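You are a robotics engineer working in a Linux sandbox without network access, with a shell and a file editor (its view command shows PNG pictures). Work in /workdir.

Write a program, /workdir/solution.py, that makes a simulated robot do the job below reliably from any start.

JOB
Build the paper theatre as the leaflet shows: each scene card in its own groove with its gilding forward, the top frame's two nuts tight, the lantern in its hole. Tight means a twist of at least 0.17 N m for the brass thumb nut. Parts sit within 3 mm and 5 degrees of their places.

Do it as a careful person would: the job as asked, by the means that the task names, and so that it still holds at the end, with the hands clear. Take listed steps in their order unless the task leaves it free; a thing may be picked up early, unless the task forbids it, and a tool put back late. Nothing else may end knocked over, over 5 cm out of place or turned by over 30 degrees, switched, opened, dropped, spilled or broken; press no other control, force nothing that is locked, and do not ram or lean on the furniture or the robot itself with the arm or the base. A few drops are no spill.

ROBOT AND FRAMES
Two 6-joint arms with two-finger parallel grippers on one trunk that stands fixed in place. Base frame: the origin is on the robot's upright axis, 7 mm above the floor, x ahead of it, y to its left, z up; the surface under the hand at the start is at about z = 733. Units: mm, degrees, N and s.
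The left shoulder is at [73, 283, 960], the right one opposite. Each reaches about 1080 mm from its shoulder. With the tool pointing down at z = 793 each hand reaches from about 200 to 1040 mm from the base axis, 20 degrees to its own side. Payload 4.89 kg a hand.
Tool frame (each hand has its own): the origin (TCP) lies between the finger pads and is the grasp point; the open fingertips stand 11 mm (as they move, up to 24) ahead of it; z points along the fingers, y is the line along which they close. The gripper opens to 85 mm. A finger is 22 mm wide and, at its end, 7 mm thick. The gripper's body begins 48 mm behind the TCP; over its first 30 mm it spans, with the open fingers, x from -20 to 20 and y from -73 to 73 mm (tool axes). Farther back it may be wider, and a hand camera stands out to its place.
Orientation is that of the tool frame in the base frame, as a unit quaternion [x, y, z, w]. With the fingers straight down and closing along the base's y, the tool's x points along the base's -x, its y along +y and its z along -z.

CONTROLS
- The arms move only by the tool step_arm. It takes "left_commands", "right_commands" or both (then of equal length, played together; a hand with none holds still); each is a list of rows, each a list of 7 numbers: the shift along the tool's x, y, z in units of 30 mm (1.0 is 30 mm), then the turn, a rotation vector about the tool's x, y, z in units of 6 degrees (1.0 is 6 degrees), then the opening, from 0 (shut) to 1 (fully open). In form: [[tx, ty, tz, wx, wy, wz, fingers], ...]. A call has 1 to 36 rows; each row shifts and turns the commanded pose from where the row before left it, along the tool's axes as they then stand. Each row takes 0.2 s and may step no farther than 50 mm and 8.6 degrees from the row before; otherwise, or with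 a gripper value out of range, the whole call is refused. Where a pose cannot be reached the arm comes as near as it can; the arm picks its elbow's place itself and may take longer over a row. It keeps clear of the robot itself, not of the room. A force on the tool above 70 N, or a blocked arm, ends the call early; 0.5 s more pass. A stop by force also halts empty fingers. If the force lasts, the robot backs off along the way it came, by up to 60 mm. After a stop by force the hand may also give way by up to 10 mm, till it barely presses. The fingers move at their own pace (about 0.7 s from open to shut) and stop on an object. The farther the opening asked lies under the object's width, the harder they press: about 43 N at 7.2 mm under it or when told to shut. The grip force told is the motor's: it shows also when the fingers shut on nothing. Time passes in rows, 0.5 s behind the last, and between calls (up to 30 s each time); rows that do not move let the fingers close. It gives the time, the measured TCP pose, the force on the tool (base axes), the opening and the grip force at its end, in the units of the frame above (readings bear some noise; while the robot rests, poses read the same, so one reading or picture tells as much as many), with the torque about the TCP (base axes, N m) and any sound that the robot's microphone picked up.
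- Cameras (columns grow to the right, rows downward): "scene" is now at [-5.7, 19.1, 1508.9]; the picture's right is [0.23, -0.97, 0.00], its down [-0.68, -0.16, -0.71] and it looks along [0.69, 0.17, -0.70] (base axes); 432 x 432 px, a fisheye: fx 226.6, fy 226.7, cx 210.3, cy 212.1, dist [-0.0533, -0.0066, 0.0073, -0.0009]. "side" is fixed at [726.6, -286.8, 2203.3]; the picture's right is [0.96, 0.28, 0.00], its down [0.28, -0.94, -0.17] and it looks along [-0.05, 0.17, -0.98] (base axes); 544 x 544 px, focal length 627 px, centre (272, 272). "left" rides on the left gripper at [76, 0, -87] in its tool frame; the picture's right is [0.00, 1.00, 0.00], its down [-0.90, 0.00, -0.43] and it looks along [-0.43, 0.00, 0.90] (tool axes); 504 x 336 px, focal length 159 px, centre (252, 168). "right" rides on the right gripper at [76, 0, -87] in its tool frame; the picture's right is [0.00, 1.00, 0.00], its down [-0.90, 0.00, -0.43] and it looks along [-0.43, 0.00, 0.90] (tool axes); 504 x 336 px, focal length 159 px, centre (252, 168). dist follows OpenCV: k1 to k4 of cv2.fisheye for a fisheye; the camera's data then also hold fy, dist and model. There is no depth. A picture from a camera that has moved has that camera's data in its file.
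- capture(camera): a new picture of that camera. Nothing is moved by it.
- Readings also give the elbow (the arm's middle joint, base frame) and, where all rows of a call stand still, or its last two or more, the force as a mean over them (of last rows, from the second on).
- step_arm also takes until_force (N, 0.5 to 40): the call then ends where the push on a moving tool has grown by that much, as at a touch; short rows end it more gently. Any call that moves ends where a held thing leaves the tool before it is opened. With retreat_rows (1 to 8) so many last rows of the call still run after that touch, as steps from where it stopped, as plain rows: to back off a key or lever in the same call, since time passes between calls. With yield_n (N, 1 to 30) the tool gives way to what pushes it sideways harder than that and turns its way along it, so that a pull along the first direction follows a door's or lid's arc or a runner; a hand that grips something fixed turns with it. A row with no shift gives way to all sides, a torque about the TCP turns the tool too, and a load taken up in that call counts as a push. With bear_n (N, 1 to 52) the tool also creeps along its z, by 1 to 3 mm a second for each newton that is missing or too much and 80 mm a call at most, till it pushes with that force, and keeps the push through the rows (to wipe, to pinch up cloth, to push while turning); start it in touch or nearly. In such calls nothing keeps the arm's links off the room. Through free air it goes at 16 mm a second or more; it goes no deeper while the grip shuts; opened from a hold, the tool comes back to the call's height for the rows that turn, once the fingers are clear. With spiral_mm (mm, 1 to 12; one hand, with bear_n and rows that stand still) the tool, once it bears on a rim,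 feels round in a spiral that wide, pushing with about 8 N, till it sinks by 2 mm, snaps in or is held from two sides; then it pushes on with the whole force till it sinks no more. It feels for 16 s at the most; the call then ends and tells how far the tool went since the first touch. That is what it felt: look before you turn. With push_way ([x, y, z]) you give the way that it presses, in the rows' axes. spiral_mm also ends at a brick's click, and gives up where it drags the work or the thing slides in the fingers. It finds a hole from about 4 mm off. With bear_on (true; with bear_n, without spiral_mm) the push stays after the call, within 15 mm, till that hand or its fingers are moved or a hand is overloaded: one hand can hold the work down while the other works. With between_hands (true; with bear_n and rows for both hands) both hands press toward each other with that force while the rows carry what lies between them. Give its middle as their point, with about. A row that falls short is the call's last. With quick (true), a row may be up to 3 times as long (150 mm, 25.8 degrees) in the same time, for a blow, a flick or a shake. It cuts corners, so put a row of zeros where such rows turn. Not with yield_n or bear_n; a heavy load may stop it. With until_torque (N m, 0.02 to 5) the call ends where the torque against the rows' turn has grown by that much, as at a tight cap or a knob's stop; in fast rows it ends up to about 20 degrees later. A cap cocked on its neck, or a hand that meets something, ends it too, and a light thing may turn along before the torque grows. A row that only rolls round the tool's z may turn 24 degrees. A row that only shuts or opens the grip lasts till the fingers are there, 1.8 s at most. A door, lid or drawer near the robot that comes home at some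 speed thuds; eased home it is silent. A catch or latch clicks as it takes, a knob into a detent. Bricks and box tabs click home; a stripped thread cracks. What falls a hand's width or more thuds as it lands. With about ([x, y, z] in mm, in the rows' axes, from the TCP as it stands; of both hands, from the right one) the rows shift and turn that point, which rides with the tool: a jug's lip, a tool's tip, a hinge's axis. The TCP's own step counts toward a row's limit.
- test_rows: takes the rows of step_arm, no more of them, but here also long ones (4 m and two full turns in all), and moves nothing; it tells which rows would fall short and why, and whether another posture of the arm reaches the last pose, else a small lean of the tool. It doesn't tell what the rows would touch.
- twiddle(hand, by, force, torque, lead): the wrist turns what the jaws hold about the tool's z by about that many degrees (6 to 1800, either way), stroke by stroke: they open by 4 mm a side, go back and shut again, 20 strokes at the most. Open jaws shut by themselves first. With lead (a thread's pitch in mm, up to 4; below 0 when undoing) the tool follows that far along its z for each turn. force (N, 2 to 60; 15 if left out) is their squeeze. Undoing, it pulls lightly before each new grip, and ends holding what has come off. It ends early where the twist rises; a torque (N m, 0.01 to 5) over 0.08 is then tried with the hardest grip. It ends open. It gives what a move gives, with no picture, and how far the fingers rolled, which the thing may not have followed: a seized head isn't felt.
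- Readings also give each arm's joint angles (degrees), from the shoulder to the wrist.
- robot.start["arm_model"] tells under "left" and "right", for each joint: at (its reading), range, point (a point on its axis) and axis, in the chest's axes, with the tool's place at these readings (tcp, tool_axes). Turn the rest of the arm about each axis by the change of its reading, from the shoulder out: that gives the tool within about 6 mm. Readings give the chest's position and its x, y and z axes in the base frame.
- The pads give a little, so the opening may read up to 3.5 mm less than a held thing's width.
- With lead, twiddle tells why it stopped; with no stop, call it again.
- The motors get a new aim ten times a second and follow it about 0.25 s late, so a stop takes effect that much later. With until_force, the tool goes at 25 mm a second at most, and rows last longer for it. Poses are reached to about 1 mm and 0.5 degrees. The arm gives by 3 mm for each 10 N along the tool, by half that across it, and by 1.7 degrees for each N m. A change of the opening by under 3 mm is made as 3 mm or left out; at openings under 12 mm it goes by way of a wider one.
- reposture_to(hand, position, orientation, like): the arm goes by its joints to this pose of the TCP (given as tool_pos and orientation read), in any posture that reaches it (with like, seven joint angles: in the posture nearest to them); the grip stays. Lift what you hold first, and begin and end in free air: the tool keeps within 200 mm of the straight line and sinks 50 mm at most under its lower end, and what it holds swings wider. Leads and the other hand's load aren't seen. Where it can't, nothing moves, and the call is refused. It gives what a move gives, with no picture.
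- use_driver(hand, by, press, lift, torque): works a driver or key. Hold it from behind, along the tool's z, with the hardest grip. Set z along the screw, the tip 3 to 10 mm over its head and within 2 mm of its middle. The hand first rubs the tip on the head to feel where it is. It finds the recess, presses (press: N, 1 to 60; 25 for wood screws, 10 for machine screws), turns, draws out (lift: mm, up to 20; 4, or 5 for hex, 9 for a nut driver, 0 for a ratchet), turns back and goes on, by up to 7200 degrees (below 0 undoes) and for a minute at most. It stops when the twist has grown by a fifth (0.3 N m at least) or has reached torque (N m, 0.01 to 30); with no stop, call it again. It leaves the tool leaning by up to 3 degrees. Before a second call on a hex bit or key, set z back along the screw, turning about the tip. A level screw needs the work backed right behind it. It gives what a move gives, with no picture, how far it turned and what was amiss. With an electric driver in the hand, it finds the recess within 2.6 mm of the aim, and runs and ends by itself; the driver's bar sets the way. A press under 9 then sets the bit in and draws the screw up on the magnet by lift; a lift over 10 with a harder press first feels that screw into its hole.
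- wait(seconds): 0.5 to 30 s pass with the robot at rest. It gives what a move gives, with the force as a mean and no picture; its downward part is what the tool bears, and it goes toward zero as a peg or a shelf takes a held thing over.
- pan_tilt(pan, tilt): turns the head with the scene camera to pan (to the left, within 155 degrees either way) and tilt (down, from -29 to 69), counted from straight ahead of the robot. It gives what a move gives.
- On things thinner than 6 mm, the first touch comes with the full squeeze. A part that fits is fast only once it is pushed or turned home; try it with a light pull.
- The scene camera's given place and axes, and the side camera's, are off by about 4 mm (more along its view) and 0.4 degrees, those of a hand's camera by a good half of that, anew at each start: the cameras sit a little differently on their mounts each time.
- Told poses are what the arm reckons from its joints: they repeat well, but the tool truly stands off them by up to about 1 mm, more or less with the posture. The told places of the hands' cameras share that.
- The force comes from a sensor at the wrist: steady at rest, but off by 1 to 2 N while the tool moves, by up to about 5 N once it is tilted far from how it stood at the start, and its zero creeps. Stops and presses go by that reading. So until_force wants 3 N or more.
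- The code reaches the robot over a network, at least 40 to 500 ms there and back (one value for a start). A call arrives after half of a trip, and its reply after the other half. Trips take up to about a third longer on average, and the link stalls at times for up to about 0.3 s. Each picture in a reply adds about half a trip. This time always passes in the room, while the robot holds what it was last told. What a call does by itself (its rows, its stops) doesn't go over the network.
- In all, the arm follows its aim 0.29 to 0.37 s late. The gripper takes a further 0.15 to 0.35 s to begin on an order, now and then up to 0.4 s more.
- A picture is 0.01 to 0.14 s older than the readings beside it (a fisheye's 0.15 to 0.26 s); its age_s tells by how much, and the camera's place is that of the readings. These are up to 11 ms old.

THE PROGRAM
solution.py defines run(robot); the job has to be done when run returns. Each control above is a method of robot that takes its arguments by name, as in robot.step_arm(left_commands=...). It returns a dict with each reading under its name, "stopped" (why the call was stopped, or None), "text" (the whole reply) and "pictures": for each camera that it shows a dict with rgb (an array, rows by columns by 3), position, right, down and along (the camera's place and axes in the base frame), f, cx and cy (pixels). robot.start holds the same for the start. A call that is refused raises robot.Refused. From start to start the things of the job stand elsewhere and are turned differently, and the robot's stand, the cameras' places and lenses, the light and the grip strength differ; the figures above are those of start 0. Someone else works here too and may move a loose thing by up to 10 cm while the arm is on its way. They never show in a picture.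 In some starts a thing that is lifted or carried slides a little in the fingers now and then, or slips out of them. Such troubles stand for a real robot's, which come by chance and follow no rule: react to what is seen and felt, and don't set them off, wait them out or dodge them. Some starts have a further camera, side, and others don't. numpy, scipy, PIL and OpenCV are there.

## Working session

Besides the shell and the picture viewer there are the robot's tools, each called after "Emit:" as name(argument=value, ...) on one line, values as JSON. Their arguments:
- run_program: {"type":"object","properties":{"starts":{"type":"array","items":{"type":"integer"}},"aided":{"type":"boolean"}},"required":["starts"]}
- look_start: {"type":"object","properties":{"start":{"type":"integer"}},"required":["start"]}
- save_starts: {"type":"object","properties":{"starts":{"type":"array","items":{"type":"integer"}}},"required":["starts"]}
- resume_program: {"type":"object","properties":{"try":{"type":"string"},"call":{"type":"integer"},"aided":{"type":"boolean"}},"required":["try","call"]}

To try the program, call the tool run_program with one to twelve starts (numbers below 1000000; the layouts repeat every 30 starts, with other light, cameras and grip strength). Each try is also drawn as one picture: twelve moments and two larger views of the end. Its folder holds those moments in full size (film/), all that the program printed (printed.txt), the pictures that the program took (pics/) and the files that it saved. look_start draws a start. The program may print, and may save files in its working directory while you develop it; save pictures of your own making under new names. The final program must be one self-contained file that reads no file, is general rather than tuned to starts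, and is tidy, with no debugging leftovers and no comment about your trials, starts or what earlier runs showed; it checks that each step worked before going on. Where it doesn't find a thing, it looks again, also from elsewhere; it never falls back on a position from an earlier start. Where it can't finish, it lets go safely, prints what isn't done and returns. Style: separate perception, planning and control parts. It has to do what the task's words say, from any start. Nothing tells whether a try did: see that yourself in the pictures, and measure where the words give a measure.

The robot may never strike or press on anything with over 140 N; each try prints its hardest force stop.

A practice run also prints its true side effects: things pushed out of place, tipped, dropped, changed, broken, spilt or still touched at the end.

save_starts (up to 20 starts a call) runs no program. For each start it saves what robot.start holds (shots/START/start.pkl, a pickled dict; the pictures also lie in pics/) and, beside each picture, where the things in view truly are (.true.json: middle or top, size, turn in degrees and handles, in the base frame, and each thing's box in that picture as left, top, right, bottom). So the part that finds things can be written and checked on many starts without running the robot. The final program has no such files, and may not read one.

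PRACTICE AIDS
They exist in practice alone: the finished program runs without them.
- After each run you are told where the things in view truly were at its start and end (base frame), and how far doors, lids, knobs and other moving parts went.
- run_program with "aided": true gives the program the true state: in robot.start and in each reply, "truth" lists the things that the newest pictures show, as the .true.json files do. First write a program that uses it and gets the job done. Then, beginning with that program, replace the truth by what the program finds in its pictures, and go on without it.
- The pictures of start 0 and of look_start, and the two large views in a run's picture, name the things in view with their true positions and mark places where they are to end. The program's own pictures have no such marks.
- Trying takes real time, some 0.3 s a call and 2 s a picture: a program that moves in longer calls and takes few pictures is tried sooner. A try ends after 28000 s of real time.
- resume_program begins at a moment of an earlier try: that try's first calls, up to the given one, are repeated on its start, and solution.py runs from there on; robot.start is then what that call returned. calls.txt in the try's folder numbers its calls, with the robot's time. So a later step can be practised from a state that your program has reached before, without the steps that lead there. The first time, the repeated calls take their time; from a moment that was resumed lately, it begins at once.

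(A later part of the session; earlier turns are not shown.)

```bash
cd /workdir && cat src/30_vision.py
```

```text
# ======================================================================================
# Perception: pictures, edge fitting and searching
# ======================================================================================


@dataclass
class View:
    """A hand camera's picture, with the tool's pose and opening at that moment."""
    image: np.ndarray
    focal: float
    centre: np.ndarray
    tool: np.ndarray
    mount: np.ndarray
    opening: float
    grey: np.ndarray  # the plinth's log colour as this camera shows it

    @property
    def camera(self):
        return self.tool @ self.mount

    def pixels(self, in_camera):
        return self.centre + self.focal * in_camera[..., :2] / np.maximum(in_camera[..., 2:], 1e-3)

    def sample(self, pixels):
        pixels = np.clip(pixels, -1e4, 1e4).astype(np.float32)
        return cv2.remap(self.image, pixels[..., 0], pixels[..., 1], cv2.INTER_CUBIC,
                         borderMode=cv2.BORDER_REPLICATE)

    def shows(self, points, blockers=(), fingers=True):
        """Which points of the base frame are in the picture and not hidden."""
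        in_camera = apply(inv(self.camera), points)
        pixels = self.pixels(in_camera)
        seen = (in_camera[..., 2] > 5) & (pixels > 3).all(-1)
        seen &= (pixels < np.array(self.image.shape[1::-1]) - 4).all(-1)
        if fingers:
            blockers = [*blockers, *(box.grown(1.5).moved(self.tool)
                                     for box in finger_boxes(self.opening))]
        for box in blockers:
            seen[seen] = ~box.hides(self.camera[:3, 3], points[seen])
        return seen

    def tones(self, blockers=()):
        """The picture's log colours against the plinth's; NaN where the hand or a blocker shows."""
        tones = np.log(cv2.GaussianBlur(self.image, (0, 0), 0.7) + 12) - np.float32(self.grey)
        for box in [*blockers, *moved(finger_boxes(self.opening), self.tool)]:
            points = apply(inv(self.camera), box.surface(20))
            pixels = np.clip(self.pixels(points[points[:, 2] > 5]), -5000, 5000)
            if len(pixels) > 2:
                cv2.fillConvexPoly(tones, cv2.convexHull(pixels.astype(np.int32)), (np.nan,) * 3)
        return tones

    def tones_at(self, tones, in_camera):
        pixels = np.clip(self.pixels(in_camera), -1e4, 1e4).astype(np.float32)
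        return cv2.remap(tones, pixels, None, cv2.INTER_LINEAR, borderValue=(np.nan,) * 3)


def strongest_edges(view, pixels, normals, bright, reach):
    """Offset along each normal and strength of the best edge within reach pixels."""
    at = np.arange(-reach - 1.5, reach + 1.6, 0.25)
    along = normals[:, None, ::-1] * [1, -1]
    middle = pixels[:, None] + at[:, None] * normals[:, None]
    profile = sum(view.sample(middle + k * along) for k in (-1, 0, 1)) / 3
    slope, at = profile[:, 4:] - profile[:, :-4], at[2:-2]
    strength = norm(slope, axis=2) * (slope.sum(2) * bright[:, None] >= 0)
    peak = np.zeros(strength.shape, bool)
    peak[:, 3:-3] = (strength[:, 3:-3] >= strength[:, 2:-4]) & (strength[:, 3:-3] > strength[:, 4:-2])
    merit = peak * np.sqrt(strength) * np.exp(-0.5 * (at / reach) ** 2)
    rows, best = np.arange(len(pixels)), np.clip(merit.argmax(1), 3, len(at) - 4)
    a, b, c = (strength[rows, best + k] for k in (-2, 0, 2))
    offset = at[best] + 0.5 * np.clip(0.5 * (a - c) / np.minimum(a - 2 * b + c, -1e-6), -1, 1)
    return offset, b * peak[rows, best]


@dataclass
class Fit:
    values: np.ndarray  # the unknowns
    spread: np.ndarray  # their standard deviations
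    support: float  # the share of visible edge samples that found their edge
    count: int  # the number of those samples
    pose: np.ndarray = None

    @property
    def merit(self):
        """Samples that found their edge less those that did not."""
        return self.count * (2 - 1 / max(self.support, 1e-3))


def fit_edges(views, shape, place, sigma, reaches, blockers=(), start=None):
    """Find the unknowns for which the shape's edges lie on those of the pictures.
    place(values, view) is the shape's pose; sigma says how far from 0 the unknowns may be."""
    sigma = np.asarray(sigma, float)
    values = np.zeros(len(sigma)) if start is None else np.array(start, float)
    for reach in reaches:
        matches = [match_edges(view, shape, place(values, view), reach, blockers) for view in views]
        visible = sum(match[-1] for match in matches)

        def misses(trial):
            return np.concatenate([
                (view.pixels(apply(inv(view.camera) @ place(trial, view), points)) * normals).sum(1)
                - found for view, (points, normals, found, _) in zip(views, matches)])

        for _ in range(4):
            miss = misses(values)
            slopes = np.stack([(misses(values + 0.01 * step) - miss) / 0.01
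                               for step in np.eye(len(sigma))], 1)
            scale = max(0.3, reach / 4)
            weights = 1 / (1 + (miss / scale) ** 2) / (2 * scale) ** 2
            stiffness = slopes.T @ (slopes * weights[:, None]) + np.diag(sigma ** -2)
            values = values - np.linalg.solve(stiffness, slopes.T @ (weights * miss) + values / sigma ** 2)
    count = int((np.abs(misses(values)) < getattr(shape, "leeway", 0.6)).sum())
    return Fit(values, np.sqrt(np.diag(inv(stiffness))), count / max(visible, 1), count)


def match_edges(view, shape, pose, reach, blockers):
    """The shape's visible edge samples that have an edge near them in the picture: points,
    picture normals, the found edges' places along those, and the number of visible samples."""
    eye = apply(inv(pose), view.camera[:3, 3])
    edges = shape.edges(eye)
    own = [box.grown(-0.3).moved(pose) for box in getattr(shape, "solid", shape.boxes)]
    edges = edges[view.shows(apply(pose, edges[:, :3]), [*own, *blockers], shape is not OpenHand)]
    to_camera = inv(view.camera) @ pose
    pixels = view.pixels(apply(to_camera, edges[:, :3]))
    ahead = view.pixels(apply(to_camera, edges[:, :3] + edges[:, 3:6])) - pixels
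    usable = norm(ahead, axis=1) > 0.05
    edges, pixels, normals = edges[usable], pixels[usable], unit(ahead[usable])[:, ::-1] * [1, -1]
    if not len(edges):
        return edges[:, :3], normals, np.zeros(0), 0
    offset, strength = strongest_edges(view, pixels, normals, edges[:, 6], reach)
    found = strength > 5
    return edges[found, :3], normals[found], ((pixels * normals).sum(1) + offset)[found], len(edges)


def align(views, shape, guess, sigma, reaches=(4, 2.5, 1.5, 1.5), blockers=(), pivot=(0, 0, 0)):
    """Refine a shape's pose. sigma bounds its shifts and turns in its own axes, about the pivot."""
    def place(values, _=None):
        return guess @ shift(*pivot) @ nudge(values) @ inv(shift(*pivot))

    fit = fit_edges(views, shape, place, sigma, reaches, blockers)
    fit.pose = place(fit.values)
    return fit


def calibrate_mount(views):
    """The camera's true place on the gripper, from the open gripper's own outline."""
    def place(values, view):
        return view.camera @ inv(CAMERA_MOUNT @ nudge(values))

    best = None
    for start in np.vstack([np.zeros(3), 4 * np.eye(3), -4 * np.eye(3)]):
        fit = fit_edges(views, OpenHand, place, (4, 4, 4, 0.4, 0.4, 0.4), (10, 6, 3, 1.5, 1.5),
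                        start=np.r_[start, 0, 0, 0])
        if best is None or fit.support > best.support:
            best = fit
        if best.support > 0.8:
            break
    if best.support < 0.5:
        raise Trouble("the hand camera does not show the gripper clearly")
    return CAMERA_MOUNT @ nudge(best.values)


def calibrate_roll(views, plinth):
    """How far the gripper is rolled against its readings, and the plinth's pose, from views
    of the plinth taken some way apart."""
    def place(values, view):
        unroll = view.tool @ turn(z=-values[6]) @ inv(view.tool)
        return unroll @ plinth @ nudge(values[:6])

    fit = fit_edges(views, Plinth, place, (5, 5, 8, 0.1, 0.1, 2, 0.5), (5, 3, 2, 1.5, 1.5))
    if fit.support < 0.5:
        raise Trouble("the plinth is not where it seemed to be")
    return fit.values[6], plinth @ nudge(fit.values[:6])


def contrasts(pairs, weight=1.0):
    """Probes: two points whose colours are compared, and a weight."""
    pairs = np.reshape(pairs, (-1, 6))
    return np.c_[pairs, np.full(len(pairs), weight)]


def across(edges, inside, outside, weight=1.0):
    """Probes across edge samples, from their left (as seen from above) to their right."""
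    left = np.cross([0, 0, 1], edges[:, 3:6])
    return contrasts(np.c_[edges[:, :3] + inside * left, edges[:, :3] - outside * left], weight)


def outline(corners, spacing):
    return np.vstack([line((*a, 0), (*b, 0), spacing, 10)
                      for a, b in zip(corners, corners[1:] + corners[:1])])


def colour_gap(a, b, lightness_weight):
    """How unlike two log colours are; their hue counts for more than their lightness."""
    miss = a - np.float32(b)
    lightness = miss.mean(-1)
    return np.sqrt(np.maximum((miss ** 2).sum(-1) - (3 - lightness_weight ** 2) * lightness ** 2, 0))


def towards(colour, full):
    """Rates two log colours by how far the first goes beyond the second in one direction."""
    return lambda first, second: np.clip((first - second) @ np.float32(colour) / full, -1, 1)


def unlike(full):
    return lambda first, second: np.minimum(norm(first - second, axis=-1) / full, 1)


def painted(colour, tolerance):
    """Rates two log colours by how well the first, and not the second, matches this one."""
    def match(tones):
        return np.exp(-(colour_gap(tones, colour, 0.3) / tolerance) ** 2)

    return lambda first, second: match(first) - 0.7 * match(second)


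def postures(heights, yaws=(0,), pitches=(0,), pivot=0.0):
    """A shape's poses over a point of the table; pivot is the z of its own point that is there."""
    return [shift(z=height) @ turn(z=yaw) @ turn(y=pitch) @ shift(z=-pivot)
            for height, yaw, pitch in itertools.product(heights, yaws, pitches)]


@dataclass
class Pattern:
    """How a shape is told from its surroundings."""
    shape: type
    postures: list
    probes: np.ndarray
    rate: object
    step: float  # of the search
    score: float  # the least score of the probes
    play: tuple  # how far the shape may be from where the probes fit best
    merit: float  # the least merit of its edge fit
    racked: bool = False  # whether a rack hides its foot
    sweep: float = 1.4  # how far the search reaches, in heights of the camera

    def cover(self, table):
        return [slab(0, RACK_HEIGHT).moved(table)] * self.racked

    @property
    def points(self):
        return self.probes[:, :6].reshape(-1, 3)

    def scores(self, view, tones, in_camera):
        """A score for each set of the probes' points, given in the camera's frame."""
        seen, weights = view.tones_at(tones, in_camera), self.probes[:, 6]
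        return np.nan_to_num(self.rate(seen[:, ::2], seen[:, 1::2])) @ weights / weights.clip(0).sum()


UPRIGHT = {pattern.shape: pattern for pattern in (
    Pattern(Plinth, postures([PLINTH_HEIGHT], range(-30, 31, 4)),
            across(outline(rectangle(86, 100), 25), 7, 7),
            towards((-1, -1, -1), 0.9), 6, 0.4, (6, 6, 20, 0.1, 0.1, 3), 60),
    Pattern(Leaflet, postures([0], range(-30, 31, 3)),
            np.vstack([across(line((0, 210, 0), (0, -210, 0), 28, 10), 7, 9),
                       across(Leaflet.edges(None)[::8], 7, 9)]),
            towards((1, 1, 1), 0.9), 7, 0.25, (6, 8, 1, 0.1, 2, 2), 20),
    Pattern(Wall, postures([RACK_FLOOR + WALL_HEIGHT], (0, 180)),
            np.vstack([across(line((7, -62, 0), (7, 62, 0), 16, 6), 3, 3),
                       contrasts([(3, s * 58, 0, 3, s * 66, 0) for s in (1, -1)], 3),
                       contrasts([(-4, y, 0, -4, y + 8, 0) for y in range(-48, 49, 16)], 2),
                       contrasts([(3, y, 0, 3, y + 8, 0) for y in range(-48, 49, 16)], -1.5)]),
            unlike(0.4), 2, 0.6, (3, 3, 2, 0.3, 1.5, 1.5), 120, racked=True),
    Pattern(Card, postures([RACK_FLOOR + CARD_HEIGHT]),
            np.vstack([contrasts([(0, y, 0, x, y, 0) for y in range(-60, 61, 20) for x in (4.5, -4.5)]),
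                       contrasts([(0, s * 63, 0, 0, s * 71, 0) for s in (1, -1)], 4),
                       contrasts([(0, y - 21, 0, 0, y, 0) for y in range(-42, 64, 21)], -2)]),
            unlike(0.45), 1.5, 0.25, (2, 4, 0.7, 0.2, 2.5, 0.5), 30, racked=True),
    Pattern(Frame, postures([FRAME_THICKNESS], range(-90, 90, 6)),
            np.vstack([across(outline(rectangle(66, 99), 28), 7, 7),
                       across(outline(rectangle(49, 56)[::-1], 28), 7, 7)]),
            towards((1, 1, 1), 0.9), 6, 0.3, (6, 6, 2, 0.2, 0.2, 5), 60),
    Pattern(Nut, postures([NUT_HEIGHT]),
            np.vstack([across(circle(0, 0, 0, 12.5, 10), 4.5, 8), across(circle(0, 0, 0, 8, 5), 0, -8)]),
            towards((0.3, 1, -1), 0.35), 2.5, 0.5, (3, 3, 1, 0.1, 0.1, 0.1), 25),
    Pattern(Lantern, postures([RACK_FLOOR + LANTERN_HEIGHT]),
            np.vstack([across(circle(0, 0, z, LANTERN_RADIUS, 8), 4, 4) for z in (-7, -60)]),
            towards((-1, 0, 1), 0.2), 2, 0.7, (2, 2, 1, 1, 1, 0.1), 30))}
ROW_PLAY = 0.6  # how far a card may stand aside from where it is expected in its rack


def fallen_pattern(kind):
    """How a part is told that leans, lies on its side, or lies on something else."""
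    upright = UPRIGHT[SHAPES[kind]]
    pattern = replace(upright, play=(6, 6, 6, 8, 8, 8), racked=False, sweep=0.8)
    on_top = PLINTH_HEIGHT + FRAME_TOP
    if kind == "frame":
        return replace(pattern, postures=postures([18, 35, on_top + 5], range(-90, 90, 6)))
    if kind == "nut":
        return replace(pattern, postures=postures(np.array([RACK_HEIGHT, on_top]) + NUT_HEIGHT),
                       play=(3, 3, 5, 0.1, 0.1, 0.1))
    if kind == "wall":
        return replace(pattern, postures=postures([RACK_HEIGHT], (0, 180), (-28, -14, 14, 28), -WALL_HEIGHT))
    if kind == "lantern":
        yaws = range(0, 360, 12)
        probes = contrasts([(0, s * inner, z, 0, s * outer, z) for s in (1, -1) for z, inner, outer in
                            ((-11, 4, 9), (-17, 3, 8), (-27, 0, 5), (-42, 0, 5), (-57, 3, 10))]
                           + [(-6, 0, -10, -6, 0, -5), (-5, 0, -18, -5, 0, -24)])
        colours = 2 * (2 * [GLASS] + 3 * [PEWTER]) + 2 * [GLASS]
        return replace(pattern, probes=probes, rate=painted(colours, 0.16), step=3, score=0.3, play=(5, 3, 4, 6, 30, 0.1),
                       postures=postures([LANTERN_RADIUS, RACK_HEIGHT + LANTERN_RADIUS], yaws, [90], -33)
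                       + postures([RACK_HEIGHT], yaws, (64, 116), -33))
    ring = across(outline(rectangle(CARD_HEIGHT / 2, CARD_WIDTH / 2, CARD_HEIGHT / 2), 22), 5, 6)
    return replace(pattern, probes=contrasts(apply(turn(y=90), ring[:, :6].reshape(-1, 3))),
                   rate=painted(CARDS[kind], 0.3), step=4, score=0.25, merit=100,
                   postures=postures([RACK_HEIGHT], (-10, 0, 10), (-103, -90, -45, -25, 25, 45, 90, 103),
                                     -CARD_HEIGHT))


def search(view, pattern, table, blockers, count, rows=()):
    """The poses near the camera at which a pattern's probes fit best. If points are given as
    rows, only the lines through them along the table's x are searched."""
    above = shift(z=pattern.postures[0][2, 3])
    eye = apply(inv(table @ above), view.camera[:3, 3])
    span = np.arange(-pattern.sweep * eye[2], pattern.sweep * eye[2], pattern.step)
    lines = apply(inv(table), rows)[:, 1] if len(rows) else eye[1] + span
    cells = np.stack(np.meshgrid(eye[0] + span, lines, [0.0]), -1).reshape(-1, 3)
    cells = cells[view.shows(apply(table @ above, cells), fingers=False)]
    to_camera, tones = inv(view.camera) @ table, view.tones(blockers)
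    offsets = (cells @ to_camera[:3, :3].T).astype(np.float32)
    scores = np.zeros((len(pattern.postures), len(cells)))
    for score, posture in zip(scores, pattern.postures):
        points = apply(to_camera @ posture, pattern.points).astype(np.float32)
        for first in range(0, len(cells), 8000):
            some = slice(first, first + 8000)
            score[some] = pattern.scores(view, tones, offsets[some, None] + points)
    best, found = scores.max(0), []
    while len(found) < count and best.max(initial=0) > pattern.score:
        i = best.argmax()
        found.append(table @ shift(*cells[i]) @ pattern.postures[scores[:, i].argmax()])
        best[(np.abs(cells - cells[i])[:, :2] < (6 * pattern.step, 15 * pattern.step)).all(1)] = -1
    return found


def spot(views, pattern, table, blockers=(), count=3, rows=()):
    """Fits of the things on the table that match a pattern, the most convincing first.
    Each guess from one view has to hold up in all of them."""
    shape, fits = pattern.shape, []
    hiding, play = [*blockers, *pattern.cover(table)], list(pattern.play)
    if len(rows):
        play[1] = ROW_PLAY
    for view in views:
        for guess in search(view, pattern, table, blockers, count, rows):
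            first = align([view], shape, guess, play, (5, 3, 2), hiding)
            if first.support > 0.45:
                fits.append(align(views, shape, first.pose, play, (3, 2, 1.5), hiding))
    distinct = []
    for fit in sorted(fits, key=lambda fit: -fit.merit):
        taken = [box for other in distinct for box in moved(shape.boxes, other.pose)]
        if fit.merit > pattern.merit and all(box.distance(fit.pose[:3, 3]) > 15 for box in taken):
            distinct.append(fit)
    return [max((align(views, shape, fit.pose @ shift(aside), play, (2, 1.5, 1.5), hiding)
                 for aside in (0, 2.5, -2.5)),  # a thin part's one edge is easily taken for the other
                key=lambda fit: fit.merit) for fit in distinct]


def climb(views, pattern, guess):
    """The best score of a pattern in all views at once near a guess, and the pose that has it."""
    tones, middle = [view.tones() for view in views], pattern.points.mean(0)

    def cost(nudges):
        back = Rotation.from_rotvec(-nudges[3:].T, degrees=True).as_matrix()
        points = apply(guess, (pattern.points - middle) @ back + nudges[:3].T[:, None] + middle)
        return -np.mean([pattern.scores(view, seen, apply(inv(view.camera), points))
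                         for view, seen in zip(views, tones)], 0)

    best = differential_evolution(cost, np.outer(pattern.play, (-2, 2)), maxiter=80, popsize=25, tol=0.001,
                                  seed=0, polish=False, updating="deferred", vectorized=True)
    return -best.fun, guess @ shift(*middle) @ nudge(best.x) @ shift(*-middle)


def spot_fallen(views, pattern, table, blockers):
    """Fits of a part that has fallen, the most convincing first. Its colours lead, as its
    edges mingle with those of what it lies on."""
    found = [climb(views, pattern, guess)
             for view in views for guess in search(view, pattern, table, (), 3)]
    least = max([0.6, *(score - 0.15 for score, _ in found)])
    fits = [align(views, pattern.shape, pose, pattern.play, (2, 2, 1.5, 1.5), blockers)
            for score, pose in found if score > least]
    return sorted((fit for fit in fits if fit.merit > pattern.merit), key=lambda fit: -fit.merit)


def colour_at(views, points):
    """The median log colour of some points of the base frame."""
    tones = np.vstack([view.tones_at(view.tones(), apply(inv(view.camera), points)[None])[0]
                       for view in views])
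    tones = tones[np.isfinite(tones[:, 0])]
    return np.median(tones, 0) if len(tones) else np.zeros(3)


def name_cards(colours, names):
    """Match cards by their colours with these names; gives (number of the card, name)."""
    distances = colour_gap(np.reshape(colours, (-1, 1, 3)), [CARDS[name] for name in names], 0.5)
    pairs = zip(*linear_sum_assignment(np.minimum(distances, 0.3) ** 2))
    return [(card, names[name]) for card, name in pairs if distances[card, name] < 0.3]


# ======================================================================================
# Perception: what is where
# ======================================================================================

LOST, GLIMPSED = 0, 1  # the merits of things that have to be looked at again


def toppled_card(pose, dropped):
    """A card's outline fits both ways round and up. It topples about its foot, so it keeps
    its left side, and its foot stays nearer to where it was dropped."""
    if pose[:3, 1] @ dropped[:3, 1] < 0:
        pose = pose @ turn(z=180)
    other = pose @ shift(z=-CARD_HEIGHT) @ turn(y=180)
    if tilt_of(pose) < 60:
        return max(pose, other, key=lambda top: top[2, 3])
    return max(pose, other, key=lambda top: norm((top - dropped)[:2, 3]))


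@dataclass(eq=False)
class Thing:
    kind: str
    pose: np.ndarray
    merit: float = LOST  # of its sighting
    colour: np.ndarray = None  # a card's, as in CARDS
    fallen: tuple = ()  # if it does not stand upright: the views that show it so

    @property
    def shape(self):
        return SHAPES[self.kind]

    @property
    def boxes(self):
        return moved(self.shape.boxes, self.pose)

    @property
    def stance(self):
        """The pose that a hand has to go by."""
        return self.pose if self.fallen else level(self.pose)


@dataclass
class Scene:
    plinth: np.ndarray
    loose: list = field(default_factory=list)  # things where they were last seen
    built: list = field(default_factory=list)  # parts in the theatre, in the plinth's frame
    slots: list = field(default_factory=list)  # parts as they first stood in their racks

    @property
    def table(self):
        return raised(self.plinth, -PLINTH_HEIGHT)

    @property
    def theatre(self):
        return Group([(Plinth, np.eye(4)), *((part.shape, part.pose) for part in self.built)])

    @property
    def racks(self):
        rack = Box.spanning((-24, 24), (-70, 70), (0, RACK_HEIGHT))
        return [rack.moved(raised(slot.pose, self.table[2, 3] - slot.pose[2, 3]))
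                for slot in self.slots if slot.shape in (Wall, Card)]

    def known(self, kind, near=np.eye(4)):
        """The loose things of a kind, the nearest to a pose first."""
        return sorted((thing for thing in self.loose if thing.kind == kind),
                      key=lambda thing: gap_between(thing.pose, near)[0])

    def resting_place(self, thing):
        """Where a thing can be put back: in its rack, or else where it was picked up."""
        places = [slot.pose for slot in self.slots if slot.kind == thing.kind] or [thing.stance]
        return min(places, key=lambda place: gap_between(place, thing.pose)[0])

    def doubt(self, thing):
        """Keep a thing that was missed, dropped or set down as one to be looked for again,
        like those beside it, which it may have pushed."""
        if thing not in self.loose:
            self.loose.append(thing)
        for other in self.loose:
            if gap_between(other.pose, thing.pose)[0] < 55:
                other.merit = LOST

    def boxes(self, but=()):
        """The boxes of the theatre and of the loose things."""
        return moved(self.theatre.boxes, self.plinth) + [
            box for thing in self.loose if thing not in but for box in thing.boxes]

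    def note(self, views, shape, rows=()):
        """Add the upright things of this shape that the views show; keep the best sightings."""
        old = [thing for thing in self.loose if thing.shape is shape]
        wanted = [kind for kind in KIT if SHAPES[kind] is shape]
        for part in self.built:
            if part.shape is shape:
                wanted.remove(part.kind)
        new, count = [], max(3, len(wanted))
        for fit in spot(views, UPRIGHT[shape], self.table, self.boxes(but=old), count, rows):
            thing = Thing(wanted[0], fit.pose, fit.merit)
            if shape is Card:
                thing.colour = colour_at(views, apply(fit.pose, line((0, -60, 0), (0, 60, 0), 6)[:, :3]))
                if fit.spread[1] > 0.4 or fit.merit < 40 * len(views):
                    thing.merit = GLIMPSED
            new.append(thing)
        kept = []
        for thing in sorted(new + old, key=lambda thing: -thing.merit):
            if all(gap_between(thing.pose, other.pose)[0] > 15 for other in kept):
                kept.append(thing)
        if shape is Card:
            kept = self.named(kept, wanted)
        self.loose = [thing for thing in self.loose if thing not in old] + kept[:len(wanted)]

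    @staticmethod
    def named(cards, names):
        """Those of the cards that the names fit; the better seen cards choose first."""
        named = []
        for _, group in itertools.groupby(cards, lambda card: min(card.merit, GLIMPSED + 1)):
            group, left = list(group), [name for name in names if all(card.kind != name for card in named)]
            for number, name in name_cards([card.colour for card in group], left) if left else ():
                group[number].kind = name
                named.append(group[number])
        return named

    def note_fallen(self, views, kind, dropped):
        """Add a thing that was dropped at a pose and does not stand upright now, unless an
        upright sighting is about as convincing."""
        blockers = self.boxes(but=self.known(kind))
        for fit in spot_fallen(views, fallen_pattern(kind), self.table, blockers):
            pose = toppled_card(fit.pose, dropped) if kind in CARDS else fit.pose
            rivals = self.known(kind, pose)
            if rivals and gap_between(rivals[0].pose, pose)[0] > 40:
                rivals.sort(key=lambda thing: thing.merit)
            if not rivals or fit.merit > 1.2 * rivals[0].merit:
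                self.loose = [thing for thing in self.loose if thing not in rivals[:1]]
                self.loose.append(Thing(kind, pose, fit.merit, CARDS.get(kind), tuple(views)))

    def note_slots(self):
        self.slots = [Thing(thing.kind, level(thing.pose))
                      for thing in self.loose if thing.shape in (Wall, Card, Lantern)]

    def confirm(self, view, thing):
        """Refine a loose thing's pose from close by; False if it is not there."""
        blockers, pattern = self.boxes(but=[thing]), UPRIGHT[thing.shape]
        if thing.fallen:
            play = fallen_pattern(thing.kind).play
            pose = align([view, *thing.fallen], thing.shape, thing.pose, play, (3, 2, 1.5), blockers).pose
            fit = align([view], thing.shape, pose, np.minimum(play, 0.5), (2, 1.5), blockers)
        else:
            aside = ROW_PLAY if thing.shape is Card else 3  # a card is seen edge-on
            fit = align([view], thing.shape, thing.pose, np.minimum(pattern.play, (3, aside, 0.7, 1, 1, 2)),
                        blockers=blockers + pattern.cover(self.table))
        if fit.support < (0.5 if thing.fallen else 0.65) or fit.count < 15:
            return False
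        thing.pose = fit.pose
        return True

    def update_plinth(self, view, blockers=()):
        fit = align([view], self.theatre, self.plinth, (2, 2, 2, 0.05, 0.05, 0.5), (3, 2, 1.5, 1.5),
                    [*blockers, *(box for thing in self.loose for box in thing.boxes)])
        if fit.support > 0.55 and fit.count > 40:
            self.plinth = level(fit.pose)
        elif fit.support < 0.4 and fit.count > 100 * fit.support:
            raise Trouble("the theatre is not where it stood")

    def inspect(self, view, kind, seat):
        """A part's pose on the plinth, if the view shows it at or near its seat; else None."""
        shape = SHAPES[kind]
        self.update_plinth(view, moved(shape.boxes, self.plinth @ seat))
        floor = Box.spanning((-86, 86), (-100, 100), (0, 2))  # edges down there are the plinth's
        blockers = moved([*self.theatre.solid, floor], self.plinth)
        lifts = (0,) if shape in (Nut, Lantern) else (0, 6, 12)  # a small part's height is not seen
        fit = max((align([view], shape, raised(self.plinth @ seat, lift), (1, 1, 1.5, 0.5, 0.5, 0.7),
                         (3, 2, 1.5, 1.5), blockers) for lift in lifts), key=lambda fit: fit.merit)
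        return inv(self.plinth) @ fit.pose if fit.support > 0.55 and fit.count > 10 else None


def measure_in_hand(view, shape, held, slides):
    """A part's pose in the tool frame, starting from how it was picked up; None if not seen."""
    pivot = shift(z=held[2, 3] + 5)

    def place(values, _=None):
        return view.tool @ pivot @ nudge(values) @ inv(pivot) @ held

    fits = []
    for sunk in (0, 5):
        rough = fit_edges([view], shape, place, np.maximum(slides, 0.001), (9, 6, 4, 2.5),
                          start=(0, 0, sunk, 0, 0, 0))
        fits.append(fit_edges([view], shape, place, np.maximum(slides, 0.3), (2, 1.5, 1.5),
                              start=rough.values))
    best = max(fits, key=lambda fit: fit.merit)
    return inv(view.tool) @ place(best.values) if best.support > 0.6 else None
```

```bash
cd /workdir && cat src/40_planning.py src/50_control.py
```

```text
# ======================================================================================
# Planning: reach, clearance and the choice of hand and grasp
# ======================================================================================


class Kinematics:
    def __init__(self, start, side):
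        model = start["arm_model"][side]
        chest = pose_of(np.array(start["chest axes"]).T, start["chest position"])
        real = norm(model["axis"], axis=1) > 0
        self.rest, self.limits = np.array(model["at"])[real], np.array(model["range"])[real]
        self.points = apply(chest, model["point"])[real]
        self.axes = (np.array(model["axis"]) @ chest[:3, :3].T)[real]
        self.tool = chest @ pose_of(np.array(model["tool_axes"]).T, model["tcp"])

    def forward(self, joints):
        """The tool's pose and its Jacobian (turns weighted as at 300 mm)."""
        chain, lines = np.eye(4), []
        for axis, point, angle in zip(self.axes, self.points, joints - self.rest):
            lines.append((chain[:3, :3] @ axis, apply(chain, point)))
            chain = chain @ shift(*point) @ turn(*(axis * angle)) @ shift(*-point)
        tool = chain @ self.tool
        axes, points = map(np.array, zip(*lines))
        return tool, np.c_[np.cross(axes, tool[:3, 3] - points), 300 * axes].T

    def slack(self, goal):
        """Degrees left to the nearest joint limit, a straight elbow included; -1 if out of reach."""
        joints = self.rest.copy()
        for _ in range(30):
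            tool, jacobian = self.forward(joints)
            spin = cv2.Rodrigues(goal[:3, :3] @ tool[:3, :3].T)[0].ravel()
            error = np.r_[goal[:3, 3] - tool[:3, 3], 300 * spin]
            if norm(error) < 1:
                return min((joints - self.limits[:, 0]).min(), (self.limits[:, 1] - joints).min())
            step = np.degrees(np.linalg.solve(jacobian.T @ jacobian + 25 * np.eye(6), jacobian.T @ error))
            joints = np.clip(joints + step * min(1, 25 / np.abs(step).max()), *self.limits.T)
        return -1.0


@dataclass
class Grip:
    """How a shape is held."""
    width: float  # of the part between the pads
    opening: float  # of the fingers as they come
    release: float  # of the fingers as they leave
    depth: float  # of the fingertips below the part's top
    lift: float  # that takes the part clear of its rack and its neighbours
    places: list  # (x, y, yaw of the tool) in the part's frame
    leans: tuple
    slides: tuple  # how far the part may shift along and turn about the tool's axes
    short: float = -5.0  # the hand ends at least this far above where it would seat the part
    tolerance: float = 1.8  # of the width

    def fits(self, opening):
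        return abs(opening - self.width) < self.tolerance

    def poses(self):
        """The tool's poses in the part's frame."""
        for (x, y, yaw), lean in itertools.product(self.places, self.leans):
            corner = 11 * np.sin(np.radians(abs(lean)))
            tips = shift(x, y, corner - self.depth) @ pointing_down(yaw, lean)
            yield tips @ shift(z=-tip_reach(self.width))


def all_round(step):
    return [(0, 0, yaw) for yaw in range(-180, 180, step)]


GRIPS = {
    Wall: Grip(14, 34, 24, 20, 90, [(0, 28, -90), (0, -28, 90)], (0, 10, 20), (1, 0, 4, 0, 4, 0)),
    Card: Grip(3, 22, 12.5, 12, 90, [(0, 15, -90), (0, -15, 90)], (0, 8), (0.8, 0, 3, 0, 4, 0),
               short=3),
    Frame: Grip(FRAME_BAR, 37, 27, 7.5, 40, [(x, 0, yaw) for x in (57.5, -57.5) for yaw in (90, -90)],
                (0, 8, 16, -8, -16), (2, 0, 4, 4, 4, 0)),
    Nut: Grip(2 * NUT_RADIUS, 42, 34, 10, 40, all_round(15), (0, 10, 20), (0.3, 0, 4, 0, 0, 0)),
    Lantern: Grip(2 * LANTERN_RADIUS, 35, 27, 20, 40, all_round(30), (0, 10, 20), (0.3, 0, 4, 4, 4, 0)),
}


def seating_grips(thing):
    """The grips with which a thing can be put straight into its seat."""
    grip = GRIPS[thing.shape]
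    if tilt_of(thing.stance) > 45:
        return []
    if thing.fallen and thing.shape in (Wall, Card):  # it may lean on its neighbour
        return [grip, replace(grip, depth=grip.depth / 2)]
    return [grip]


def rescue_grips(kind):
    """The grips with which a lying part can be picked up: the lantern by its post, a card by
    a side bar with one finger in its window."""
    slides = (2, 0.5, 2, 3, 3, 3)
    if kind == "lantern":
        return [Grip(5.2, 24, 20, 51.5, 40, [(x, 0, yaw)], (sense * lean,), slides, tolerance=4)
                for yaw, sense in ((0, 1), (180, -1)) for x, lean in ((2, 70), (3.5, 80))]
    if kind in SIDE_BARS:
        width, depth = SIDE_BARS[kind]
        return [Grip(width, width + 18, width + 10, depth + 23, 40,
                     [(2.3 * face, side * (CARD_WIDTH - width) / 2, 0)], (-55 * face,), slides,
                     tolerance=4) for face in (1, -1) for side in (1, -1)]
    return []


def heading(tool):
    """The yaw of a tool that points down; 0 has the camera on the robot's side."""
    return np.degrees(np.arctan2(-tool[0, 1], tool[1, 1]))


@cache
def hand_points(opening):
    return np.vstack([box.surface(7) for box in finger_boxes(opening) + WRIST_BOXES])


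def clearance(points, pose, obstacles):
    points = apply(pose, points)
    return min((box.distance(points).min() for box in obstacles), default=np.inf)


def cruising(tool, plinth, load):
    """The same pose, high enough to take the fingers and their load (boxes in the tool frame)
    over the studs, even if the load sags."""
    hang = tip_reach(0)
    for box in load:
        corners = box.surface(np.inf) @ tool[:3, :3].T
        hang = max(hang, 8 + (0.1 * norm(corners[:, :2], axis=1) - corners[:, 2]).max())
    return raised(tool, max(0, plinth[2, 3] + STUD_TOP + 12 + hang - tool[2, 3]))


@dataclass
class Plan:
    arm: object
    grip: Grip
    grasp: np.ndarray  # the tool in the part's frame
    seat: np.ndarray  # the part's goal in the plinth's frame
    merit: float


def plan_transfer(arms, scene, thing, grips, seats, holder=()):
    """The hand, the grasp and the one of seats(grasp) that leave the most room to reach and
    to pass things by, or None. holder gives the boxes of a hand that holds the thing."""
    obstacles, best = scene.boxes(but=[thing]) + scene.racks, None
    around = [*obstacles, *holder] + [slab(-50, -2).moved(scene.table)] * bool(thing.fallen)
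    for grip, grasp in ((grip, grasp) for grip in grips for grasp in grip.poses()):
        pick, load = thing.stance @ grasp, moved(thing.shape.boxes, inv(grasp))
        off_support = raised(pick, 6 * bool(thing.fallen))
        room = clearance(hand_points(grip.opening), off_support, around)
        for seat in seats(grasp) if room > 2 and abs(heading(pick)) <= 135 else ():
            put = scene.plinth @ seat @ grasp
            merit = min(room, 12) / 6 - max(tilt_of(pick), tilt_of(put)) / 10
            merit -= (abs(heading(pick)) + abs(heading(put))) / 360
            if abs(heading(put)) > 135 or (best and merit + 1.5 < best.merit):
                continue
            room_to_put = clearance(hand_points(grip.release), raised(put, max(grip.short, 0)), obstacles)
            if room_to_put < -1.5:
                continue
            merit += min(room_to_put - 5, 0) / 2
            poses = [pick, put, *(cruising(pose, scene.plinth, load) for pose in (pick, put))]
            for arm in arms:
                slack = min(arm.kinematics.slack(pose) for pose in poses)
                if slack > 6 and (best is None or merit + min(slack, 45) / 30 > best.merit):
                    best = Plan(arm, grip, grasp, seat, merit + min(slack, 45) / 30)
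    return best


def facing_robot(seats):
    """Seats for a round part, turned so that the hand comes from the robot's side."""
    return lambda grasp: [seat @ turn(z=yaw - heading(grasp))
                          for seat in seats for yaw in (0, 30, -30, 60, -60)]


def plan_shifting(arms, scene, nut):
    """How to set a nut down in front of the plinth, where both hands reach."""
    spots = [shift(-135, y, NUT_HEIGHT - PLINTH_HEIGHT) for y in (0, -50, 50)]
    free = [spot for spot in spots if clearance(spot[None, :3, 3], scene.plinth, scene.boxes()) > 35]
    return plan_transfer(arms, scene, nut, [GRIPS[Nut]], facing_robot(free))


def plan_hand_over(arms, scene, thing, seats):
    """A plan for one hand to pick up a lying part and hold it upright in mid-air, and one for
    the other hand to take it from there to its seat; or None."""
    ahead = inv(scene.plinth) @ shift(scene.plinth[0, 3] - 100, 0, scene.plinth[2, 3] + 250)
    without, pairs = replace(scene, loose=[other for other in scene.loose if other is not thing]), []
    for (giver, taker), grip in itertools.product((arms, arms[::-1]), rescue_grips(thing.kind)):
        held_up = ahead @ turn(z=180 * (next(grip.poses())[0, 2] < 0) - 65 * giver.sign)
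        if first := plan_transfer([giver], scene, thing, [grip], lambda grasp: [held_up]):
            upright = Thing(thing.kind, scene.plinth @ held_up)
            hand = moved(finger_boxes(grip.release) + WRIST_BOXES, upright.pose @ first.grasp)
            if second := plan_transfer([taker], without, upright, seating_grips(upright), seats, hand):
                pairs.append((first, second))
    return max(pairs, key=lambda pair: pair[0].merit + pair[1].merit, default=None)


def plan_screwing(arms, nut):
    """The hand that best reaches straight down to a nut, and its pose there."""
    grasp = next(GRIPS[Nut].poses())
    poses = [shift(*apply(nut, grasp[:3, 3])) @ pointing_down(yaw) for yaw in (0, 45, -45)]
    slack, arm, pose = max(((min(arm.kinematics.slack(pose), arm.kinematics.slack(raised(pose, 40))), arm, pose)
                            for arm in arms for pose in poses), key=lambda choice: choice[0])
    if slack < 3:
        raise Trouble("no hand reaches straight down to a nut")
    return arm, pose


def within_reach(arm, pose):
    """The pose, drawn toward the arm's shoulder as far as needed."""
    for _ in range(40):
        if arm.kinematics.slack(pose) > 10:
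            break
        pose = shift(*15 * unit((arm.kinematics.points[0] - pose[:3, 3]) * (1, 1, 0))) @ pose
    return pose


def blend(a, b, share):
    """A pose between two that point down, never turning through the back."""
    yaw = heading(a) + share * (heading(b) - heading(a))
    rest_a, rest_b = (turn(z=-heading(pose))[:3, :3] @ pose[:3, :3] for pose in (a, b))
    lean = nudge(share * six_of(pose_of(rest_a.T @ rest_b, 0)))
    place = a[:3, 3] + share * (b[:3, 3] - a[:3, 3])
    return shift(*place) @ turn(z=yaw) @ pose_of(rest_a, 0) @ lean


def detour(scene, start, goal, load, obstacles):
    """Poses from start to goal that swing toward the robot as far as the obstacles require,
    and whether they clear them. load holds the boxes of what is carried, in the tool frame."""
    points = np.vstack([hand_points(40)[::6], *(box.surface(15) for box in load)])
    needed = min(20, *(clearance(points, pose, obstacles) - 1 for pose in (start, goal)))
    for back in range(0, 241, 40):
        way = shift(*-back * scene.plinth[:3, 0])
        stops = [start, way @ start, way @ blend(start, goal, 0.5), way @ goal, goal]
        passed = [blend(a, b, share) for a, b in zip(stops, stops[1:]) for share in (0.25, 0.5, 0.75, 1)]
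        if min(clearance(points, pose, obstacles) for pose in passed) > needed:
            return stops, True
    return stops, False


def route(scene, start, goal, load, low=False):
    """Poses from start to goal that go over the theatre and keep off the leaflet.
    A low route goes round the theatre's front instead, if that way is free."""
    if low:
        ends = [raised(pose, max(start[2, 3], goal[2, 3]) - pose[2, 3]) for pose in (start, goal)]
        stops, free = detour(scene, *ends, load, scene.boxes() + scene.racks)
        if free:
            return [*stops, goal]
    ends = [cruising(pose, scene.plinth, load) for pose in (start, goal)]
    leaflet = [box for thing in scene.known("leaflet") for box in thing.boxes]
    return [*detour(scene, *ends, load, leaflet)[0], goal]


# ======================================================================================
# Control: one arm's moves, grips and pictures
# ======================================================================================

FULL_OPENING = 85.0
LIGHT_SQUEEZE, HARD_SQUEEZE = 15, 60  # N


@dataclass
class Hold:
    """A thing in a hand, with its pose in the tool frame as picked up and as last measured."""
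    thing: Thing
    grip: Grip
    picked: np.ndarray
    measured: np.ndarray


class Arm:
    def __init__(self, robot, readings, side):
        self.robot, self.readings, self.side = robot, readings, side
        self.sign = 1 if side == "left" else -1
        self.kinematics = Kinematics(robot.start, side)
        self.mount, self.roll, self.grey = CAMERA_MOUNT, 0.0, np.zeros(3)
        self.asked_opening = min(self.opening, FULL_OPENING)
        self.hold = None

    @property
    def load(self):
        """The boxes of what the hand carries, in the tool frame."""
        return moved(self.hold.thing.shape.boxes, self.hold.measured) if self.hold else []

    @property
    def opening(self):
        return self.readings[f"{self.side}_grip_width"]

    @property
    def wrist(self):
        return self.readings[f"{self.side}_joint angles"][-1]

    @property
    def pose(self):
        rotation = Rotation.from_quat(self.readings[f"{self.side}_orientation"]).as_matrix()
        return pose_of(rotation, self.readings[f"{self.side}_tool_pos"]) @ turn(z=self.roll)

    def carries(self, shape):
        return self.hold is not None and self.hold.thing.shape is shape

    def call(self, control, **arguments):
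        reply = getattr(self.robot, control)(**arguments)
        self.readings.update(reply)
        return reply

    def look(self):
        picture = self.call("capture", camera=self.side)["pictures"][self.side]
        axes = np.array([picture[name] for name in ("right", "down", "along")]).T
        rotation = Rotation.from_matrix(axes @ CAMERA_MOUNT[:3, :3].T).as_matrix()
        tool = pose_of(rotation, self.pose[:3, 3]) @ turn(z=self.roll)
        centre = np.array([picture["cx"], picture["cy"]]) - 0.5
        return View(picture["rgb"].astype(np.float32), picture["f"], centre, tool, self.mount,
                    self.opening, self.grey)

    def rows_for(self, motion, stride, still=0):
        """Rows for a straight motion that is given in the gripper's axes."""
        six = six_of(turn(z=self.roll) @ motion @ turn(z=-self.roll))
        count = int(max(1, np.ceil(norm(six[:3]) / stride), np.ceil(norm(six[3:]) / 8)))
        grip = self.asked_opening / FULL_OPENING
        rows = [[*(turn(*(six[3:] * k / count))[:3, :3].T @ six[:3] / count / 30),
                 *(six[3:] / count / 6), grip] for k in range(count)]
        return np.array(rows + [[0] * 6 + [grip]] * still).tolist()

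    def play(self, rows, **options):
        """Run rows; tells why they were stopped, or None."""
        for first in range(0, len(rows), 36):
            commands = {f"{self.side}_commands": rows[first:first + 36]}
            stopped = self.call("step_arm", **commands, **options)["stopped"]
            if stopped and "left the tool" in stopped and self.hold:
                raise Slipped(f"the part slipped out of the {self.side} hand")
            if stopped:
                return stopped
        return None

    def move(self, *stops, stride=40.0):
        """Go through free air, straight from one pose to the next."""
        rows, here = [], self.pose
        for stop in stops:
            if max(gap_between(here, stop)) > 0.5:
                rows, here = rows + self.rows_for(inv(here) @ stop, stride, still=1), stop
        stopped = self.play(rows)
        distance, angle = gap_between(self.pose, stops[-1])
        if distance > 6 or angle > 2.5:
            raise Trouble(f"the {self.side} hand did not get where it should: {stopped or 'out of reach'}")

    def settle(self, goal, within=0.25):
        """Take out the error that the readings still show. The arm ignores very small steps,
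        so each correction comes with a hop."""
        for _ in range(6):
            miss = goal[:3, 3] - self.pose[:3, 3]
            if max(norm(miss[:2]), abs(miss[2]) / 3, gap_between(self.pose, goal)[1] / 0.6) < within:
                return
            self.move(raised(goal, 3), goal, stride=15)

    def lower(self, height, force, stride=1.0, way=(0, 0, -1)):
        """Go slowly down to a height of the TCP; True if a touch ended it."""
        motion = shift(*way @ self.pose[:3, :3] * (height - self.pose[2, 3]) / way[2])
        return bool(self.play(self.rows_for(motion, stride), until_force=force))

    def bear(self, force, **options):
        """Push straight down with a steady force."""
        way = (turn(z=self.roll)[:3, :3] @ -self.pose[2, :3]).tolist()
        self.play(self.rows_for(np.eye(4), 1.0, still=4), bear_n=force, push_way=way, **options)

    def sink(self, height, force=4, stride=1.0):
        """Go down to a height of the TCP, lightly pushing past what only brushes the load;
        True if something bars the way."""
        while self.pose[2, 3] > height + 1 and self.lower(height, force, stride):
            touched = self.pose[2, 3]
            if touched > height + 1:
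                self.bear(5)
                if self.pose[2, 3] > touched - 1.5:
                    return True
        return False

    def grip(self, opening):
        """Drive the fingers to an opening and wait till they rest."""
        self.asked_opening = float(np.clip(opening, 0, FULL_OPENING))
        self.play(self.rows_for(np.eye(4), 1.0, still=4))

    def twiddle(self, degrees, torque, squeeze):
        """Screw a nut down till the twist reaches the torque. Tells how far the fingers rolled
        and the twist that stopped them, 0 if none did."""
        reply = self.call("twiddle", hand=self.side, by=degrees, lead=THREAD_PITCH, torque=torque,
                          force=squeeze)
        self.asked_opening = self.opening
        stopped = reply["stopped"] or ""
        slipping = re.search(r"at about ([\d.]+) N m", stopped)
        twist = float(slipping[1]) if slipping else torque * ("rose to the torque" in stopped)
        return reply["fingers rolled"], twist

    def unwind(self, wrist):
        """Roll the tool back to a reading of the last joint."""
        sense = self.kinematics.axes[-1] @ self.kinematics.tool[:3, 2]
        half = turn(z=sense * (wrist - self.wrist) / 2)
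        self.move(self.pose @ half, self.pose @ half @ half)
```

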